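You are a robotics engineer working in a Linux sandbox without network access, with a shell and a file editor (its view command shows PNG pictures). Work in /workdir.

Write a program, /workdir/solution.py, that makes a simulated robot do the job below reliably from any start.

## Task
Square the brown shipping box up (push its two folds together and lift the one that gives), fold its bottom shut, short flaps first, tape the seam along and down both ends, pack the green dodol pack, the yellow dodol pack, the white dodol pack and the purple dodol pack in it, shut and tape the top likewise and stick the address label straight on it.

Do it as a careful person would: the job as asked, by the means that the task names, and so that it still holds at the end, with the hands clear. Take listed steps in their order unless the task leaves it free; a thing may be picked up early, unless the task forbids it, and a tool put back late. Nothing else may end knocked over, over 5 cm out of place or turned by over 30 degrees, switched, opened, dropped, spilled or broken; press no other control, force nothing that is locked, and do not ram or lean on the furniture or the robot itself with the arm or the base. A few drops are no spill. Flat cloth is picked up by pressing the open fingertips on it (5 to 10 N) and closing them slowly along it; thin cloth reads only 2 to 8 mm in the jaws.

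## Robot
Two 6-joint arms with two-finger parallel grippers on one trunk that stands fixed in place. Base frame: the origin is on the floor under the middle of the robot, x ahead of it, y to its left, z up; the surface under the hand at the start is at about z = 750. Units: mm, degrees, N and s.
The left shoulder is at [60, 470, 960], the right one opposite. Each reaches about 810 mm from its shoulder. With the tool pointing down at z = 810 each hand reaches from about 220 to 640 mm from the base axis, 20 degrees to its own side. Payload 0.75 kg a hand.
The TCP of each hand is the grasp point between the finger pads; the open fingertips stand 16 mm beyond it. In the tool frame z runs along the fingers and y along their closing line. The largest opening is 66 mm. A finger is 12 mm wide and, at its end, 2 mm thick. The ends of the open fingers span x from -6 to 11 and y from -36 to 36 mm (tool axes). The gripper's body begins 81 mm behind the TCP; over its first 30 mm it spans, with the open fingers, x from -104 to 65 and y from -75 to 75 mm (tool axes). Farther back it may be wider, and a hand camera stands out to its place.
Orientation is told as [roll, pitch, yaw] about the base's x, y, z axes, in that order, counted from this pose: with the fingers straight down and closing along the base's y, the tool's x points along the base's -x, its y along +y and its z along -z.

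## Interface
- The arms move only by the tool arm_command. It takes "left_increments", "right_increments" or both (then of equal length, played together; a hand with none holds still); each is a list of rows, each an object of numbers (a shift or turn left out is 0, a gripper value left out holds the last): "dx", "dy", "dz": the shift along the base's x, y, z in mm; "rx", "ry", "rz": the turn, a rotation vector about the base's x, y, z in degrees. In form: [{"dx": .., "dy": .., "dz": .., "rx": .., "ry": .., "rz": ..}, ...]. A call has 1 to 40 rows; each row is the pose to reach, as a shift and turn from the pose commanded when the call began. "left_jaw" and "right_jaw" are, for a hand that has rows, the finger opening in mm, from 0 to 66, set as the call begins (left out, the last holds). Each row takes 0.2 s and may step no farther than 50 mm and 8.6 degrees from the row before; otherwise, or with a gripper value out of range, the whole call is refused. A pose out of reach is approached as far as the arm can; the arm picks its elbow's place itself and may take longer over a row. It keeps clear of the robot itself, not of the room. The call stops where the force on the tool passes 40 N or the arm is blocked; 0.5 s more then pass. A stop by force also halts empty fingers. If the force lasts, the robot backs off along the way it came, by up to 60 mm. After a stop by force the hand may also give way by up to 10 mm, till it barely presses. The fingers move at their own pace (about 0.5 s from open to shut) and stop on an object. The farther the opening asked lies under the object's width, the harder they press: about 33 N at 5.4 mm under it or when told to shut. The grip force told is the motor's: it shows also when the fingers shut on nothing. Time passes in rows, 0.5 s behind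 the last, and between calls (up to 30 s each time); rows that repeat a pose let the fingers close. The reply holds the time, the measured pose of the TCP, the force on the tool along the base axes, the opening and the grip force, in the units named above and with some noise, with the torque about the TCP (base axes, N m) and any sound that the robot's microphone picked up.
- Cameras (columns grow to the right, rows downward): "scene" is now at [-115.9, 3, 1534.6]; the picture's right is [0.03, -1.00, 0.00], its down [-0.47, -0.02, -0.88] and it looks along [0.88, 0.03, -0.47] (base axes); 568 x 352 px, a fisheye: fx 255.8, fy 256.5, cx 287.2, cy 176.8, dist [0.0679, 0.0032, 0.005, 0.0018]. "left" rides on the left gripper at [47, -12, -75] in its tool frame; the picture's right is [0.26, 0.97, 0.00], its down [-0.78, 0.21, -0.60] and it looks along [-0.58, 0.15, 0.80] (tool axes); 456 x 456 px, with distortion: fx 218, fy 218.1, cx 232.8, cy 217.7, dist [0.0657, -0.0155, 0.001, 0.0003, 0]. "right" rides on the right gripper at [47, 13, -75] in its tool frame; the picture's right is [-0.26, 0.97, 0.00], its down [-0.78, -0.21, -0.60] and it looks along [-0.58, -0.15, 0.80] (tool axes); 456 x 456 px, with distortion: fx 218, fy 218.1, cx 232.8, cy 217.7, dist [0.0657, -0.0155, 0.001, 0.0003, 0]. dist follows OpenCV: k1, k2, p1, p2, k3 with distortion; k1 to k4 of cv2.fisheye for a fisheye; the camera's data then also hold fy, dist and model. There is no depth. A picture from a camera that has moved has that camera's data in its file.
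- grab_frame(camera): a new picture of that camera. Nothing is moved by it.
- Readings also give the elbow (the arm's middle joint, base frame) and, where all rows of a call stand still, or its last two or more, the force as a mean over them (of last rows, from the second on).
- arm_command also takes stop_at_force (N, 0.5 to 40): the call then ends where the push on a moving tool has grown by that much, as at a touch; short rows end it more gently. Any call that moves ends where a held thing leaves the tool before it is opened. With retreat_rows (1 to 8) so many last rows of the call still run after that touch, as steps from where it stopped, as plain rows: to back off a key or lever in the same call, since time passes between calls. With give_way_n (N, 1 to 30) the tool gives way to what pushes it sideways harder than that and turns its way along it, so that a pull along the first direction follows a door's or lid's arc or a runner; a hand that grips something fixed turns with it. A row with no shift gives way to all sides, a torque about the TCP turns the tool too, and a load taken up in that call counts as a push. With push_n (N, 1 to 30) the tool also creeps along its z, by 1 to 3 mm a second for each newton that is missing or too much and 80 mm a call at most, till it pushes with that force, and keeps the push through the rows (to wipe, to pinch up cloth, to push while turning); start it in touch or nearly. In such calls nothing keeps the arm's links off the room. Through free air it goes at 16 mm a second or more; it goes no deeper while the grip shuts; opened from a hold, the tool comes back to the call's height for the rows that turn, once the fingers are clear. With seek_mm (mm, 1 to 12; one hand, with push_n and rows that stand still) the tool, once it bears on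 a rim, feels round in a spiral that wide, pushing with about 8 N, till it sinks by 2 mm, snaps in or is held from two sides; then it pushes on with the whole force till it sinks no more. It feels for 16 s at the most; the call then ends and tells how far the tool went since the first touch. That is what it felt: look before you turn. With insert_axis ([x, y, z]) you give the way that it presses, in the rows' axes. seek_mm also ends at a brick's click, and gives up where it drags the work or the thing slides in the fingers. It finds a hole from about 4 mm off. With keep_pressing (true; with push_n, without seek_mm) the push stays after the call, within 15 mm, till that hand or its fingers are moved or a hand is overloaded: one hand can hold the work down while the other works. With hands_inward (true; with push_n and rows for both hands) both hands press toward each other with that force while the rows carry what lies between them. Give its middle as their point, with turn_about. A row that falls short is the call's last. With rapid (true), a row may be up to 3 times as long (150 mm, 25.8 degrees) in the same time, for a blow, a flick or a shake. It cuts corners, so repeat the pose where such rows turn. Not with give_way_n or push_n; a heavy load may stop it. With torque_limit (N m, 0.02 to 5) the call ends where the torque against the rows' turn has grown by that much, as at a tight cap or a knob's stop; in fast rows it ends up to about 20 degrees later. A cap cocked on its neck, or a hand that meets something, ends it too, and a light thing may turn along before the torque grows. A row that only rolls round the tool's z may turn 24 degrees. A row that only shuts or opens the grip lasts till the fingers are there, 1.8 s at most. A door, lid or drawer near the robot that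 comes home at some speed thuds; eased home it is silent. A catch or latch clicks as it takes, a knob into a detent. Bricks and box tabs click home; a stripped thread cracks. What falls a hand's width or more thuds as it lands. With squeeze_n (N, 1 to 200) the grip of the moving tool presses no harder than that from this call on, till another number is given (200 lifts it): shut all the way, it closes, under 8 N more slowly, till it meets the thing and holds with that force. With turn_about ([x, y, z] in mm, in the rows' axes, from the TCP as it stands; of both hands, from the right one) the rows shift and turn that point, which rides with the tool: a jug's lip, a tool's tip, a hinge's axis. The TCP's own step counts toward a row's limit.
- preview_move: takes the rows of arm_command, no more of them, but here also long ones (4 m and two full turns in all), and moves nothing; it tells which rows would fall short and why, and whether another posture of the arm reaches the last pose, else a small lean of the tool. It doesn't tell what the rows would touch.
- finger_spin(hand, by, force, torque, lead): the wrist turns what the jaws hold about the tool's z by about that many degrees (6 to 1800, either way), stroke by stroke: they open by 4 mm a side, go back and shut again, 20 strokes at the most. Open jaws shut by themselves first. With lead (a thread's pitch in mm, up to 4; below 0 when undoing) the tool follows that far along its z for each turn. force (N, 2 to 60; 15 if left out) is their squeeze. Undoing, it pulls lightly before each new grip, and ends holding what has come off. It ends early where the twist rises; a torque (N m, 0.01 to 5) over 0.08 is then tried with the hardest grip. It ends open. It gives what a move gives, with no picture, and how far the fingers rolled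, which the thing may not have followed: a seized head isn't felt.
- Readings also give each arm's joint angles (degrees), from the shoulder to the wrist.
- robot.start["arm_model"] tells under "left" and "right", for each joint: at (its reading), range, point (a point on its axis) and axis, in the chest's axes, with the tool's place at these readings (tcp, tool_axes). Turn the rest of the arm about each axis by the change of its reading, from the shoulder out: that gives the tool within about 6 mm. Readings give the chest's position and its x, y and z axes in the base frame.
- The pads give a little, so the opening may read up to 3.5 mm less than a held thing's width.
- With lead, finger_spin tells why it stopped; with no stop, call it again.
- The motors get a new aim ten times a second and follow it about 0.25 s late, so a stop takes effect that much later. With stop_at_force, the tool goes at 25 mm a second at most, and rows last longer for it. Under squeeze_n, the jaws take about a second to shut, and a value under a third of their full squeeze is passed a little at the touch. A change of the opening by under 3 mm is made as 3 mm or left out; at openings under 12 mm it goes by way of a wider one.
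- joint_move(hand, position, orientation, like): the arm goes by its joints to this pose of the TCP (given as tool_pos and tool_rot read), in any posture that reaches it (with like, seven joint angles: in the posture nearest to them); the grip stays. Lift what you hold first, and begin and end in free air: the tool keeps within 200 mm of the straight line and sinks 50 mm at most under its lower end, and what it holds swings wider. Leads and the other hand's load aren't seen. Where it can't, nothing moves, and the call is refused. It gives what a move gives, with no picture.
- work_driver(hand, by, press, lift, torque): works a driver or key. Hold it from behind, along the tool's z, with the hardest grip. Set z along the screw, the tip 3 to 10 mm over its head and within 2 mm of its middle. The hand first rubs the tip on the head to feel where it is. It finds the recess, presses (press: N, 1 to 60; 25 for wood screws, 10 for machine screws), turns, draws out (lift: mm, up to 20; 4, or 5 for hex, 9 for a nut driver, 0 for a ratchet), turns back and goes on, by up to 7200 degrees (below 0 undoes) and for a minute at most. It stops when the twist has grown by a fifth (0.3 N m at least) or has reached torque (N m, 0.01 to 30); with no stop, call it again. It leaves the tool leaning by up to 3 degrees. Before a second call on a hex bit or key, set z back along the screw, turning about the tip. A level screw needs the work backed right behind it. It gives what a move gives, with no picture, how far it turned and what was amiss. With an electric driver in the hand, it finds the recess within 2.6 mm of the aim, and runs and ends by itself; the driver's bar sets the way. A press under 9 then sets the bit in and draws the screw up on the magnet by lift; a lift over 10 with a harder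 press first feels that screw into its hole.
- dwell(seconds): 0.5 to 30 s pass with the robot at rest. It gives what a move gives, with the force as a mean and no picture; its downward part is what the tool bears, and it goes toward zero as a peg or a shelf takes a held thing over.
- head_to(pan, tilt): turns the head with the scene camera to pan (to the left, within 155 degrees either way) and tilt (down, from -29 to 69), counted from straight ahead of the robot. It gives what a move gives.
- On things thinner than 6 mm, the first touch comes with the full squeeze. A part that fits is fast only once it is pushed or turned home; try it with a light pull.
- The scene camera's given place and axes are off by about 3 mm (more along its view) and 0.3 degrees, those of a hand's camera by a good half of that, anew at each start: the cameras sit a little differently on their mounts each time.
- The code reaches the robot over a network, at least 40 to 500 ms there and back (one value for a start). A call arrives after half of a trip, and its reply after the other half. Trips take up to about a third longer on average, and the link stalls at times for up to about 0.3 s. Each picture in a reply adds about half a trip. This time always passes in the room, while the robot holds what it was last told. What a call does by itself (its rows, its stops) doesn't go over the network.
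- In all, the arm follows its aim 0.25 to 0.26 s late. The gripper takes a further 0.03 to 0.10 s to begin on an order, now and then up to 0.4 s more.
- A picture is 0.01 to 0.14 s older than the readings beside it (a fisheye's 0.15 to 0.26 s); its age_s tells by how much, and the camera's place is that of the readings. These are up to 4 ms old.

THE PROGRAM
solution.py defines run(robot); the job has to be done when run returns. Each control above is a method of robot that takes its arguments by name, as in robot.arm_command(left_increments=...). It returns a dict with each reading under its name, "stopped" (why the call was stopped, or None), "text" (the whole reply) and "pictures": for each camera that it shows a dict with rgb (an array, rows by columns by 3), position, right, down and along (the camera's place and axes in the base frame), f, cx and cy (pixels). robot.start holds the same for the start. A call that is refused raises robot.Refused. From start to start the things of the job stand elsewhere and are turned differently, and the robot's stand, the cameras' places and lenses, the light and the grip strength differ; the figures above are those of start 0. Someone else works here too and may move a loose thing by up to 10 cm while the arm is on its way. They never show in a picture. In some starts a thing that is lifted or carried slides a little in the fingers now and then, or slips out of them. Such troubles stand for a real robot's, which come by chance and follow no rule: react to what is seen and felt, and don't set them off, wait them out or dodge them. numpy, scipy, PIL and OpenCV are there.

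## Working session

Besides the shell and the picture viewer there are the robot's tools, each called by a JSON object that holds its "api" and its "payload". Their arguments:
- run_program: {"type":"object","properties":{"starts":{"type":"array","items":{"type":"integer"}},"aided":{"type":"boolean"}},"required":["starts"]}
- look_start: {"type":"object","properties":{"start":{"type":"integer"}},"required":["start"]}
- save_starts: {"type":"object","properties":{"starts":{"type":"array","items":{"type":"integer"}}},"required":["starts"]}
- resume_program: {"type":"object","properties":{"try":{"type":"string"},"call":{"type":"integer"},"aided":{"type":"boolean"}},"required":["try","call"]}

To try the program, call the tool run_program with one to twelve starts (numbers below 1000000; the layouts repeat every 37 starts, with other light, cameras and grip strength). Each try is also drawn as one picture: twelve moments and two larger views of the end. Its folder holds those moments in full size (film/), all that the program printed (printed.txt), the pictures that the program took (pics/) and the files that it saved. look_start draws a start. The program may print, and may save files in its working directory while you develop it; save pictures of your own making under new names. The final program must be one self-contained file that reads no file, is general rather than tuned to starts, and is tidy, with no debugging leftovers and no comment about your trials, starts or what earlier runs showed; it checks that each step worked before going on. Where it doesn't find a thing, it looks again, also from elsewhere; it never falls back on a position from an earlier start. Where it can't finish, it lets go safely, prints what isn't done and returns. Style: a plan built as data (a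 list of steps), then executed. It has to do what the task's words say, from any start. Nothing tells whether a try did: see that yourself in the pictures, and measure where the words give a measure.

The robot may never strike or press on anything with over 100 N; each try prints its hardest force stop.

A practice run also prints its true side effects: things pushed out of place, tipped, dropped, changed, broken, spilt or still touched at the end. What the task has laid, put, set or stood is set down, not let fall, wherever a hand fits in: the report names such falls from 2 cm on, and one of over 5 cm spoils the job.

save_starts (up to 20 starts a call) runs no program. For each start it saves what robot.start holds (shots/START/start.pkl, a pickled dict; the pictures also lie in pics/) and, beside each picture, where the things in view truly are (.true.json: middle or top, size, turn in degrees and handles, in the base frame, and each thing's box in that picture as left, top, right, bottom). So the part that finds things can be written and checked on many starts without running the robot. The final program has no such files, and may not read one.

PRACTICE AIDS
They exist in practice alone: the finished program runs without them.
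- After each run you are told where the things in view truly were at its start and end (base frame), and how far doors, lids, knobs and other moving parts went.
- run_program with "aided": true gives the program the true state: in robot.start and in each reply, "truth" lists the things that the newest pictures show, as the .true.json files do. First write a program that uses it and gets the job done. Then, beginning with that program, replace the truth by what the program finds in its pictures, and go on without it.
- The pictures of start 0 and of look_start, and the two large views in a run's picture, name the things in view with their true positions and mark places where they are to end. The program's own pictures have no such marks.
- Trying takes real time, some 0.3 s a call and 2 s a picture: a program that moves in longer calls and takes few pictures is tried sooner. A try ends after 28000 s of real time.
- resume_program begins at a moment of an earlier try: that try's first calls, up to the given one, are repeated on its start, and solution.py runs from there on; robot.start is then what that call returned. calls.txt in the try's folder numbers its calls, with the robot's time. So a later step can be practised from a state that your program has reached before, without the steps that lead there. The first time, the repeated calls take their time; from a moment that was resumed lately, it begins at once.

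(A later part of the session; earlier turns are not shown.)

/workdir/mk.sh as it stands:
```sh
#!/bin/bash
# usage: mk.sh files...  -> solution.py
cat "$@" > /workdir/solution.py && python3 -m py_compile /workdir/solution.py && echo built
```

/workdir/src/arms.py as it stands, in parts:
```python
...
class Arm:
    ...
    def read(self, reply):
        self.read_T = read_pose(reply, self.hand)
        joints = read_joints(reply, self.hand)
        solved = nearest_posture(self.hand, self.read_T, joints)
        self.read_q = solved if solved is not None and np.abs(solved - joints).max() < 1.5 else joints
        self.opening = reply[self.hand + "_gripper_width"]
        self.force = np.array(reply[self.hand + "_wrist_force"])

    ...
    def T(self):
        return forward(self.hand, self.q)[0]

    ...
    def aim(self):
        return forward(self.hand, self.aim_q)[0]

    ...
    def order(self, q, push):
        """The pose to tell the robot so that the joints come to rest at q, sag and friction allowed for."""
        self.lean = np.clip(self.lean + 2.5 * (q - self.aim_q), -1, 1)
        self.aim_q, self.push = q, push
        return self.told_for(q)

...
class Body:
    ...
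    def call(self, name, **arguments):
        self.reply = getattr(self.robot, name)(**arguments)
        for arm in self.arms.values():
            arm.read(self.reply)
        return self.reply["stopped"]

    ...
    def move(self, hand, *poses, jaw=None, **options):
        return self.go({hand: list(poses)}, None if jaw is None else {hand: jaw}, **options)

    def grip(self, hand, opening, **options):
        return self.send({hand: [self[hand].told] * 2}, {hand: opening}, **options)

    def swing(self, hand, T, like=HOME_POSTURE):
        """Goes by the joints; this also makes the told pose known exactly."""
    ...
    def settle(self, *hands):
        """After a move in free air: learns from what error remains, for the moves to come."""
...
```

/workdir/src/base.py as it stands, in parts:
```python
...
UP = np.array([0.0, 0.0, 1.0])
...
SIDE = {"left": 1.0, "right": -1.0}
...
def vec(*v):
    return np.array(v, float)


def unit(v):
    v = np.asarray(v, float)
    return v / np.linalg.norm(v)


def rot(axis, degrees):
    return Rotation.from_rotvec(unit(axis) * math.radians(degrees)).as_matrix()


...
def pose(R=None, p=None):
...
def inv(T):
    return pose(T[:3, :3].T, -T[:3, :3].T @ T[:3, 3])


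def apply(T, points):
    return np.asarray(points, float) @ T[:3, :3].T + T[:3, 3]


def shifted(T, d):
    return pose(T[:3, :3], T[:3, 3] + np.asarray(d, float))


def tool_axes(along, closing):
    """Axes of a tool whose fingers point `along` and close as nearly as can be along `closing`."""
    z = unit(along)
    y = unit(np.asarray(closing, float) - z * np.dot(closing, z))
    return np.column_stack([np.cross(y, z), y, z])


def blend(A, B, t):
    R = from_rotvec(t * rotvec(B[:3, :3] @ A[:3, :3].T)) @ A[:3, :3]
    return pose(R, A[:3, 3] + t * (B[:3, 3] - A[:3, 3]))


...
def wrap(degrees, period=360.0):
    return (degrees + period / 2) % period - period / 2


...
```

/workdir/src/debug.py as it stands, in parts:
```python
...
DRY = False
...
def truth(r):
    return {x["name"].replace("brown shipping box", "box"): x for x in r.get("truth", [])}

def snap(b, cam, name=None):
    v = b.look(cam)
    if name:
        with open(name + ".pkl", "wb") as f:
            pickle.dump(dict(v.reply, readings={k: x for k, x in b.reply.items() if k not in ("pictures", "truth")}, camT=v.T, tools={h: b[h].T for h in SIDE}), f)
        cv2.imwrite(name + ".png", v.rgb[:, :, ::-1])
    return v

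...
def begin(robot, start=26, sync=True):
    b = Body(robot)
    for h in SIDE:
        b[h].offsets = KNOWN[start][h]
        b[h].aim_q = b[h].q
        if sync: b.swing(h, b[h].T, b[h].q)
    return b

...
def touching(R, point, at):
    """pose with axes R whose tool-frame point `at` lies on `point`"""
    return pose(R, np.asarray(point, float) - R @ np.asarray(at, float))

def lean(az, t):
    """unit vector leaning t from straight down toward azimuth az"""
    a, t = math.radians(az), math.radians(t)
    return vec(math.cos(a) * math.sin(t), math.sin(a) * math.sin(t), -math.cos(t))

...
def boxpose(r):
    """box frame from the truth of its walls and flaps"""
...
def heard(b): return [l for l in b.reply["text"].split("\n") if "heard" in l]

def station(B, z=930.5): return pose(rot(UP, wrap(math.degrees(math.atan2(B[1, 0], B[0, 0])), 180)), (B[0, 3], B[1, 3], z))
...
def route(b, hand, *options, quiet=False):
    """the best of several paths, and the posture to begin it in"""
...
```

View /workdir/v/m.png

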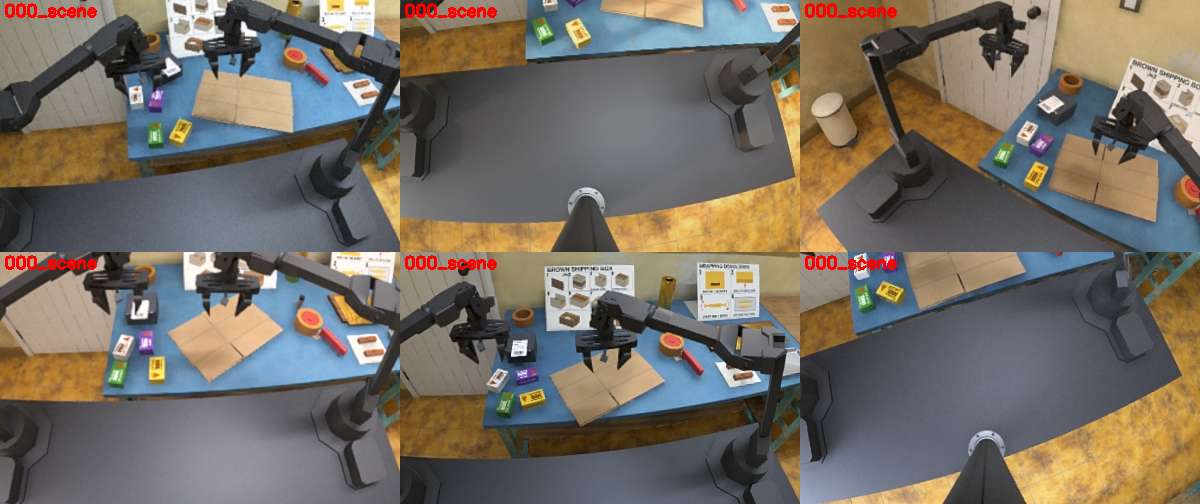

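```bash
cd /workdir
cat >> src/debug.py <<'EOF'

def quiet_box(b, tag=None):
    r = snap(b, "scene", tag).reply
    with contextlib.redirect_stdout(io.StringIO()): B = boxpose(r)
    t = truth(r)
    print(tag, "t%.0f" % b.reply["time_s"], "box", B[:3, 3], "yaw %.1f" % wrap(math.degrees(math.atan2(B[1, 0], B[0, 0])), 180), "tilt %.1f" % math.degrees(math.acos(min(1, abs(B[2, 2])))), " ".join("%s=%d" % ("".join(w[0] for w in k.split()[1:]), x["now"]) for k, x in sorted(t.items()) if k.startswith("box ") and "now" in x and "flap" in k and (B[2, 2] > 0) == ("top" in k)))
    return B, t
def errs(b, *hands): return " ".join("%s %s" % (h[0], b[h].T[:3, 3] - b[h].aim[:3, 3]) for h in hands or SIDE)
EOF
cat > exp/e40.py <<'EOF'

def run(robot):
    b = begin(robot, sync=False)
    R, L = b["right"], b["left"]
    diag = unit((113.5, -83.5, 0))
    def state(yaw, z, xy): return pose(rot(UP, yaw) @ rot(diag, 180), (*xy, z))
    def vee(h, B, pitch, off=0, f=0, w=66):
        s = SIDE[h]
        az = -45 if h == "left" else 135
        flat = lean(az, 90)
        M = tool_axes(lean(az, 90 - pitch), np.cross(flat, UP))
        corner = vec(-s * 113.5, s * 83.5, 0)
        return B @ touching(M, corner + flat * (w / 2 - off - 7.5 * abs(math.sin(math.radians(pitch)))), (3.5, 0, 16)), B[:3, :3] @ diag * s * f
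    F, end = 9, 818.5
    for h in SIDE:
        a = b[h]; a.tip = vec(3.5, 0, 16)
    for h in SIDE: b.swing(h, vee(h, state(-51, 1010, (398, -54.5)), 0, 0, F), b[h].q)
    Z = state(-38, end, (400, -100))
    def go(*states, **kw): return b.go({h: [vee(h, *s) for s in states] for h in SIDE}, **kw)
    go((state(-48, 920, (400, -90)), -40, 0, F), (shifted(Z, (0, 0, 20)), -45, 0, F), step=15, turn=4); quiet_box(b, "low")
    go((shifted(Z, (0, 0, -4)), -45, 0, F), step=5); print(errs(b))
    go((Z, -45), (Z, -45, 50), (shifted(Z, (0, 0, 170)), -45, 70), step=15)
    B, t = quiet_box(b, "down")
    if DRY: B = pose(rot(UP, -110), (400, -100, 801.5))
    # turn by a pinch
    b.move("left", shifted(L.aim, (-30, 120, 80)))
    S = station(B, B[2, 3]); yaw = math.degrees(math.atan2(S[1, 0], S[0, 0]))
    if yaw > 0: S = S @ pose(rot(UP, 180)); yaw -= 180
    def at(y, c): return pose(rot(UP, y), c)
    opts = []
    for flip in (0, 180):
        H = pose(tool_axes((0, 0, -1), (0, 1, 0)) @ rot(UP, flip), (0, -81.75, 48 + 81 - 16))
        g = S @ H
        opts.append([shifted(g, (0, 0, 70)), g, shifted(g, (0, 0, 20)), at((yaw - 25) / 2, (400, -95, 822)) @ H, at(-25, (400, -65, 822)) @ H, at(-25, (400, -65, 800)) @ H])
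    path, q = route(b, "right", *opts)
    R.tip = L.tip = vec(0, 0, 16)
    b.move("right", shifted(R.aim, (0, -40, 60)), jaw=40)
    b.swing("right", path[0], q)
    b.move("right", path[1], step=15); b.grip("right", 0); print("pinch", R.opening)
    b.move("right", *path[2:5], step=20); b.move("right", path[5], step=6); b.grip("right", 40)
    b.move("right", shifted(R.aim, (0, 0, 90)), jaw=66)
    B, t = quiet_box(b, "turned")
    if DRY: B = at(-25, (400, -65, 801.5))
    # flare
    S = station(B, B[2, 3] + 48)
    def wedge(h, y, z): s = SIDE[h]; return S @ touching(tool_axes(lean(-90 * s, 20), (-s, 0, 0)), (0, s * y, z), (0, 0, 16))
    print("camera inward", wedge("left", 0, 0)[:3, 0] @ S[:3, 1])
    for h in SIDE:
        path, q = route(b, h, [wedge(h, 60, 140), wedge(h, 50, 56), wedge(h, 103, 32)])
        b.swing(h, path[0], q)
    b.go({h: [wedge(h, 50, 100), wedge(h, 50, 56)] for h in SIDE}, {h: 66 for h in SIDE}, step=20); print(errs(b))
    b.go({h: [wedge(h, 80, 46), wedge(h, 105, 32)] for h in SIDE}, step=8); print(errs(b))
    b.call("dwell", seconds=5); quiet_box(b, "flared")
    b.go({h: [wedge(h, 70, 70), wedge(h, 80, 160), wedge(h, 200, 200)] for h in SIDE}, step=20)
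    b.move("right", shifted(R.aim, (0, -100, 0)))
    B, t = quiet_box(b, "open")
    if DRY: B = at(-25, (400, -65, 801.5))
    S = station(B, 757.5)
    slots = [(58, 0, 25, 15), (-35, 0, 10, -15), (58, 36, 25, 15), (-35, 36, 10, -15)]
    packs = {"green": (346, 207, -170), "yellow": (328, 98, 1), "white": (467, 196, -100), "purple": (449, 111, 2)}
    for (name, (x, y, yaw)), (u, z, lam, back) in zip(packs.items(), slots):
        k = name + " dodol pack"
        if k in t: (x, y, _), yaw = t[k]["centre"], t[k]["yaw"]
        H = pose(tool_axes(lean(0, lam), (0, 1, 0)), (-back, 0, 30))
        out = H @ pose(None, (0, 0, -70))
        put = S @ pose(None, (u, 0, z))
        over = [shifted(put @ H, (0, 0, 215 - z)), shifted(put @ H, (0, 0, 12)), shifted(put @ H, (0, 0, -2))]
        opts = []
        for flip in (0, 180):
            P = at(yaw + flip, (x, y, 750))
            opts.append([P @ out, P @ H, shifted(P @ H, (0, 0, 60)), shifted(P @ H, (0, 0, 225))] + over)
        path, q = route(b, "left", *opts)
        b.swing("left", shifted(path[0], (0, 0, 60)), q)
        b.move("left", path[0], jaw=64); b.settle("left"); snap(b, "left", "pre_" + name)
        b.move("left", path[1], step=15); print(errs(b, "left"))
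        b.grip("left", 0, squeeze_n=12); print("grip", L.opening, b.reply["left_finger_force"])
        L.load = (0.15, vec(0, 0, 12))
        b.move("left", *path[2:5], step=30); snap(b, "left", "over_" + name)
        b.move("left", path[5], step=15); print(errs(b, "left"))
        b.move("left", path[6], step=5); print(errs(b, "left"))
        L.load = (0, vec(0, 0, 0))
        b.grip("left", 62, squeeze_n=200); print(heard(b))
        b.move("left", shifted(path[6], (0, 0, 40)), path[4], step=20)
        v = snap(b, "left", "put_" + name); tt = truth(v.reply)
        if k in tt: print(name, apply(inv(S), tt[k]["centre"]), tt[k]["yaw"], tt[k].get("tilt"))
        b.move("left", shifted(path[4], (0, 200, 30)))
        B, t = quiet_box(b, name)
        if not DRY: S = station(B, 757.5)
EOF
./mk.sh src/base.py src/cam.py src/boxmodel.py src/arms.py src/debug.py exp/e40.py; python3 dry.py runs/048_start26/k20.pkl | grep -v "^l \|^grip\|^\[\]"
```

```text
built
low t762 box [393.  -51.6 987.8] yaw 54.3 tilt 0.6 btf=1 ftf=0 ltf=0 rtf=0
down t769 box [393.  -51.6 987.8] yaw 54.3 tilt 0.6 btf=1 ftf=0 ltf=0 rtf=0
right option 1 score 21 [ 56.5  24.3  70.4   0.   85.3 -13.5] [  47.3   22.1   87.9    0.    70.  -107.7] min|q5| 70
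pinch 0.0
turned t784 box [393.  -51.6 987.8] yaw 54.3 tilt 0.6 btf=1 ftf=0 ltf=0 rtf=0
camera inward -0.9396926207859085Traceback (most recent call last):
  File "/workdir/dry.py", line 36, in <module>
    f=Fake(); S['run'](f); print('dry ok, t',f.state['time_s'])
              ~~~~~~~~^^^
  File "/workdir/solution.py", line 690, in run
    path, q = route(b, h, [wedge(h, 60, 140), wedge(h, 50, 56), wedge(h, 103, 32)])
              ~~~~~^^^^^^^^^^^^^^^^^^^^^^^^^^^^^^^^^^^^^^^^^^^^^^^^^^^^^^^^^^^^^^^^
  File "/workdir/solution.py", line 618, in route
    if best is None: raise Failed("no path for " + hand)
                     ^^^^^^^^^^^^^^^^^^^^^^^^^^^^^^^^^^^
<run_path>.Failed: no path for left
```

```bash
cd /workdir; sed -i 's/(0, s \* y, z), (0, 0, 16))/(-45, s * y, z), (0, 0, 16))/; s/wedge(h, 60, 140)/wedge(h, 60, 125)/; s/wedge(h, 80, 160)/wedge(h, 90, 130)/; s/wedge(h, 200, 200)/wedge(h, 200, 180)/' exp/e40.py; ./mk.sh src/base.py src/cam.py src/boxmodel.py src/arms.py src/debug.py exp/e40.py; python3 dry.py runs/048_start26/k20.pkl 2>&1| grep -v "^l \|^grip\|^\[\]" | tail -12
```

```text
built
open t802 box [393.  -51.6 987.8] yaw 54.3 tilt 0.6 btf=1 ftf=0 ltf=0 rtf=0
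Traceback (most recent call last):
  File "/workdir/dry.py", line 36, in <module>
    f=Fake(); S['run'](f); print('dry ok, t',f.state['time_s'])
              ~~~~~~~~^^^
  File "/workdir/solution.py", line 713, in run
    path, q = route(b, "left", *opts)
              ~~~~~^^^^^^^^^^^^^^^^^^
  File "/workdir/solution.py", line 618, in route
    if best is None: raise Failed("no path for " + hand)
                     ^^^^^^^^^^^^^^^^^^^^^^^^^^^^^^^^^^^
<run_path>.Failed: no path for left
```

```bash
cd /workdir; python3 - <<'EOF'
s=open('exp/e40.py').read()
s=s.replace('''over = [shifted(put @ H, (0, 0, 215 - z)), shifted(put @ H, (0, 0, 12)), shifted(put @ H, (0, 0, -2))]''','''over = [S @ pose(tool_axes(lean(0, 25), (0, 1, 0)), (-35, 0, 225)), put @ H @ pose(None, (0, 0, -12)), shifted(put @ H, (0, 0, -2))]
        if lam < 20: over.insert(1, shifted(put @ H, (0, 0, 125 - z)))
        else: over.insert(1, blend(over[0], over[1], 0.5))''')
s=s.replace('b.move("left", path[5], step=15); print','b.move("left", *path[5:7], step=15); print').replace('b.move("left", path[6], step=5)','b.move("left", path[7], step=5)').replace('b.move("left", shifted(path[6], (0, 0, 40)), path[4], step=20)','b.move("left", path[6], path[5], path[4], step=20)')
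s=s.replace("(400, -65,","(400, -55,")
open('exp/e40.py','w').write(s)
EOF
./mk.sh src/base.py src/cam.py src/boxmodel.py src/arms.py src/debug.py exp/e40.py; python3 dry.py runs/048_start26/k20.pkl 2>&1| grep -v "^l \|^grip\|^\[\]" | tail -12
```

```text
built
green [-159.7  214.6   10.5] -170.0 0
green t823 box [393.  -51.6 987.8] yaw 54.3 tilt 0.6 btf=1 ftf=0 ltf=0 rtf=0
left option 0 score 9 [ 57.4  26.2  95.4 -10.5  53.5  63.3] [59.9 59.9 44.7 -6.2 67.2 36.9] min|q5| 44
yellow [-128.1  109.1   10.5] 0.0 0
yellow t843 box [393.  -51.6 987.8] yaw 54.3 tilt 0.6 btf=1 ftf=0 ltf=0 rtf=0
left option 1 score 3 [ 46.2  49.7  56.5 -19.9  89.2 129.2] [ 59.2  62.5  35.6 -15.7  61.7  39.2] min|q5| 62
white [-45.4 255.8  10.5] -100.0 0
white t865 box [393.  -51.6 987.8] yaw 54.3 tilt 0.6 btf=1 ftf=0 ltf=0 rtf=0
left option 0 score 12 [45.2 37.5 75.1 -8.4 60.8 50.9] [59.9 57.2 43.1 -6.  71.6 36.4] min|q5| 53
purple [-25.7 171.2  10.5] 2.0 0
purple t884 box [393.  -51.6 987.8] yaw 54.3 tilt 0.6 btf=1 ftf=0 ltf=0 rtf=0
dry ok, t 884.0000000000002
```

{"api": "resume_program", "payload": {"try": "048_start26", "call": 254, "aided": true}}

```text
start 26: the program crashed; ended at 843 s after 42 calls; force stops 0; side effects: order back top is still touched; order right top is still touched; picture: runs/049_start26/film.png
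truly, at the start (base frame, mm): brown shipping box middle [440.0, -97.0, 752.0], turned -90.0 degrees; green dodol pack middle [346.0, 207.0, 768.0], turned -170.0 degrees; brown shipping box inside top [398.0, -97.0, 833.0], turned -90.0 degrees; yellow dodol pack middle [330.0, 98.0, 768.0], turned 0.0 degrees; white dodol pack middle [467.0, 196.0, 768.0], turned -100.0 degrees; purple dodol pack middle [448.0, 98.0, 768.0], turned 6.0 degrees; address label middle [563.0, 158.0, 825.0], turned -90.0 degrees; brown shipping box left bottom flap middle [355.0, -67.0, 758.0], turned to 0.0 degrees (shut 90.0, open 0.0); brown shipping box front bottom flap middle [351.0, -97.0, 752.0], turned to 0.0 degrees (shut 90.0, open 0.0); brown shipping box left wall middle [440.0, -67.0, 758.0], turned to 2.0 degrees (shut 90.0, open 0.0); brown shipping box back bottom flap middle [351.0, -257.0, 761.0], turned to 0.0 degrees (shut 90.0, open 0.0); brown shipping box back wall middle [440.0, -257.0, 761.0], turned to 178.0 degrees (shut 90.0, open 0.0); brown shipping box left top flap middle [525.0, -67.0, 758.0], turned to 0.0 degrees (shut 90.0, open 0.0); brown shipping box front top flap middle [529.0, -97.0, 752.0], turned to 0.0 degrees (shut 90.0, open 0.0); brown shipping box back top flap middle [529.0, -257.0, 761.0], turned to 0.0 degrees (shut 90.0, open 0.0); label feeder middle [601.0, 158.0, 787.0], turned -90.0 degrees
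truly, at the end (base frame, mm): brown shipping box middle [374.0, -141.0, 800.0], turned 157.0 degrees; green dodol pack middle [459.0, -89.0, 776.0], turned 156.0 degrees; brown shipping box inside top [406.0, -66.0, 758.0], turned 157.0 degrees; yellow dodol pack middle [330.0, 98.0, 768.0], turned 0.0 degrees; white dodol pack middle [467.0, 196.0, 768.0], turned -100.0 degrees; purple dodol pack middle [449.0, 111.0, 768.0], turned 2.0 degrees; address label middle [563.0, 158.0, 825.0], turned -90.0 degrees; brown shipping box right top flap middle [305.0, -23.0, 885.0], turned to 4.2 degrees (shut 90.0, open 0.0); brown shipping box back top flap middle [445.0, 28.0, 883.0], turned to -29.5 degrees (shut 90.0, open 0.0); brown shipping box right wall middle [303.0, -22.0, 800.0], turned to 89.4 degrees (shut 90.0, open 0.0); brown shipping box back wall middle [437.0, 10.0, 800.0], turned to 90.6 degrees (shut 90.0, open 0.0); brown shipping box right bottom flap middle [340.0, -37.0, 757.0], turned to 92.3 degrees (shut 90.0, open 0.0); brown shipping box back bottom flap middle [421.0, -28.0, 752.0], turned to 90.4 degrees (shut 90.0, open 0.0); brown shipping box front bottom flap middle [390.0, -104.0, 752.0], turned to 90.4 degrees (shut 90.0, open 0.0); brown shipping box front top flap middle [369.0, -153.0, 887.0], turned to -18.5 degrees (shut 90.0, open 0.0); brown shipping box left bottom flap middle [471.0, -94.0, 756.0], turned to 90.8 degrees (shut 90.0, open 0.0)
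truly, parts that move: brown shipping box left bottom flap turns from 90 (shut) to 0 (open) degrees: 0 at the start, 0 to 93.5 on the way, 90.8 at the end; brown shipping box front bottom flap turns from 90 (shut) to 0 (open) degrees: 0 at the start, 0 to 90.5 on the way, 90.4 at the end; brown shipping box left wall turns from 90 (shut) to 0 (open) degrees: 2 at the start, 2 to 90.1 on the way, 89.4 at the end; brown shipping box back bottom flap turns from 90 (shut) to 0 (open) degrees: 0 at the start, 0 to 90.6 on the way, 90.4 at the end; brown shipping box back wall turns from 90 (shut) to 0 (open) degrees: 178 at the start, 89.9 to 178 on the way, 90.6 at the end; brown shipping box left top flap turns from 90 (shut) to 0 (open) degrees: 0 at the start, 0 to 0 on the way, -0 at the end; brown shipping box front top flap turns from 90 (shut) to 0 (open) degrees: 0 at the start, -36.7 to 0.4 on the way, -18.5 at the end; brown shipping box back top flap turns from 90 (shut) to 0 (open) degrees: 0 at the start, -33.9 to 1 on the way, -29.5 at the end
low t762 box [391.5 -93.8 811. ] yaw 67.4 tilt 0.7 btf=1 ftf=0 ltf=0 rtf=0
l [-1.7  3.2  5.1] r [-5.1  8.2 10.4]
down t768 box [396.2 -95.8 800. ] yaw 68.6 tilt 0.0 btf=1 ftf=0 ltf=0 rtf=0
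right option 1 score 21 [ 57.2  25.1  69.4   0.   85.5 -11.4] [  48.1   23.4   85.7    0.    70.8 -106.9] min|q5| 71
pinch 2.2
turned t788 box [400.6 -56.8 800. ] yaw -24.7 tilt 0.0 btf=1 ftf=0 ltf=0 rtf=0
camera inward -0.9396926207859084
left option 0 score 19 [ 47.4  36.1  52.2  18.5  84.  112. ] [ 42.9  35.4  71.4  20.5  68.  101.4] min|q5| 68
right option 0 score 2 [ 51.8   8.5  95.4   5.5  56.7 164.3] [ 50.2   8.3 115.1   8.4  37.5 159. ] min|q5| 37
l [-2.1 -0.   0.8] r [-2.1  0.1 -1.2]
l [-4.6 -5.3 10.5] r [0.4 4.3 8.1]
flared t806 box [400.3 -57.4 800. ] yaw -24.5 tilt 0.0 btf=-33 ftf=-36 ltf=0 rtf=0
open t812 box [400.  -57.4 800. ] yaw -24.6 tilt 0.0 btf=-16 ftf=-18 ltf=0 rtf=0
left option 1 score 0 [ 60.9  11.7 124.6 -37.2  41.3  98.8] [ 59.4  66.3  35.  -16.4  58.8  40.8] min|q5| 32
l [-0.6  0.8  0.6]
grip 47.4 9.4
l [0.2 0.6 0.3]
l [ 0.8 -1.8  3.1]
[]
green [60.2 -1.7 18.5] 156.0 1
green t839 box [399.9 -57.4 800. ] yaw -24.6 tilt 0.0 btf=-16 ftf=-18 ltf=0 rtf=0
left option 0 score 8 [ 57.4  26.2  95.4 -10.5  53.5  63.3] [60.1 60.7 43.2 -6.2 68.  37.5] min|q5| 44
Traceback (most recent call last):
  File "solution.py", line 717, in run
    b.move("left", path[0], jaw=64); b.settle("left"); snap(b, "left", "pre_" + name)
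                                     ~~~~~~~~^^^^^^^^
  File "solution.py", line 446, in settle
    raise Failed(f"something blocks the {hand} hand")
<run_path>.Failed: something blocks the left hand
```

```bash
cd /workdir
tail -12 runs/049_start26/calls.txt; python3 - <<'EOF'
s=open('/workdir/exp/e40.py').read()
tail=s[s.index('    B, t = quiet_box(b, "open")'):]
head='''
def run(robot):
    b = begin(robot, sync=False)
    R, L = b["right"], b["left"]
    for h in SIDE: b.swing(h, b[h].T, b[h].q)
    def at(y, c): return pose(rot(UP, y), c)
    H = pose(tool_axes(lean(0, 40), (0, 1, 0)), (-22, 0, 28))
    P, Q = at(0, (330, 98, 750)), at(-20, (340, 215, 750))
    path, q = route(b, "left", [P @ H @ pose(None, (0, 0, -70)), P @ H, shifted(P @ H, (-5, 5, 20)), shifted(Q @ H, (0, 0, 20)), shifted(Q @ H, (0, 0, -2)), shifted(Q @ H, (0, 0, 70))])
    b.swing("left", shifted(path[0], (-30, 60, 130)), q); b.move("left", path[0], jaw=60); b.settle("left"); b.move("left", path[1], step=15)
    b.grip("left", 0, squeeze_n=12); b.move("left", *path[2:4], step=20); b.move("left", path[4], step=6); b.grip("left", 62, squeeze_n=200); b.move("left", path[5])
'''
tail=tail.replace('slots = [(58, 0, 25, 15), ','slots = [').replace('"green": (346, 207, -170), ','').replace("(328, 98, 1)","(340, 215, -20)").replace('if k in t:','if k in t and not DRY:')
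tail=tail.replace('''            P = at(yaw + flip, (x, y, 750))
''','''            P = at(yaw + flip, (x, y, 750))
            if name == "purple": P = P @ pose(None, (0, 0, 18)) @ pose(rot((1, 0, 0), -18 if flip == 0 else 18)) @ pose(None, (0, 0, -19))
''')
tail=tail.replace('        b.swing("left", shifted(path[0], (0, 0, 60)), q)','        b.swing("left", shifted(path[0], (0, 30, 130)), q)')
open('/workdir/exp/e41.py','w').write(head+tail)
EOF
./mk.sh src/base.py src/cam.py src/boxmodel.py src/arms.py src/debug.py exp/e41.py; python3 dry.py runs/049_start26/green.pkl 2>&1| grep  "option\|dry\|Fail" | tail -12
```

```text
285 821.6 s arm_command
286 825.8 s arm_command
287 826.2 s grab_frame
288 830.1 s arm_command
289 831.6 s arm_command
290 833.1 s arm_command
291 836.3 s arm_command
292 836.7 s grab_frame
293 839.0 s arm_command
294 839.4 s grab_frame
295 841.1 s joint_move
296 843.0 s arm_command
built
left option 0 score 15 [ 78.7  24.5 113.6 123.5 -49.1 -60. ] [ 55.7   4.8 142.7  85.8 -22.1 -56.6] min|q5| 22
left option 0 score 3 [ 44.3  12.1 118.5  -6.3  40.5  28.8] [59.9 59.9 44.7 -6.2 67.2 36.9] min|q5| 30
left option 1 score 3 [ 46.2  49.7  56.5 -19.9  89.2 129.2] [ 59.2  62.5  35.6 -15.7  61.7  39.2] min|q5| 62
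left option 0 score 11 [37.8 28.7 94.3 11.4 38.3 33.6] [59.9 57.2 43.1 -6.  71.6 36.4] min|q5| 32
dry ok, t 919.0000000000002
```

```bash
cd /workdir; ls exp src; wc -l src/*.py exp/*.py | tail -60
```

```text
exp:
cal.py
cal2.py
e1.py
e10.py
e11.py
e12.py
e13.py
e14.py
e15.py
e16.py
e17.py
e18.py
e19.py
e2.py
e20.py
e21.py
e22.py
e23.py
e24.py
e25.py
e26.py
e27.py
e28.py
e29.py
e3.py
e30.py
e31.py
e32.py
e33.py
e34.py
e35.py
e36.py
e37.py
e38.py
e39.py
e4.py
e40.py
e41.py
e5.py
e6.py
e7.py
e8.py
e9.py
fit_lag.py
layouts.py

src:
arms.py
base.py
boxmodel.py
cam.py
debug.py
motion0.py
   211 src/arms.py
   138 src/base.py
    57 src/boxmodel.py
    55 src/cam.py
   180 src/debug.py
    92 src/motion0.py
    62 exp/cal.py
    18 exp/cal2.py
    40 exp/e1.py
    31 exp/e10.py
    30 exp/e11.py
    28 exp/e12.py
    35 exp/e13.py
    40 exp/e14.py
    28 exp/e15.py
    23 exp/e16.py
    41 exp/e17.py
    38 exp/e18.py
    27 exp/e19.py
    22 exp/e2.py
    15 exp/e20.py
    28 exp/e21.py
    28 exp/e22.py
    70 exp/e23.py
    47 exp/e24.py
    41 exp/e25.py
    32 exp/e26.py
    34 exp/e27.py
    30 exp/e28.py
    37 exp/e29.py
    61 exp/e3.py
    33 exp/e30.py
    31 exp/e31.py
    24 exp/e32.py
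    31 exp/e33.py
    41 exp/e34.py
    45 exp/e35.py
    32 exp/e36.py
    43 exp/e37.py
    43 exp/e38.py
    43 exp/e39.py
    29 exp/e4.py
    90 exp/e40.py
    47 exp/e41.py
    25 exp/e5.py
    41 exp/e6.py
    41 exp/e7.py
    37 exp/e8.py
    30 exp/e9.py
    42 exp/fit_lag.py
    30 exp/layouts.py
  2397 total
```

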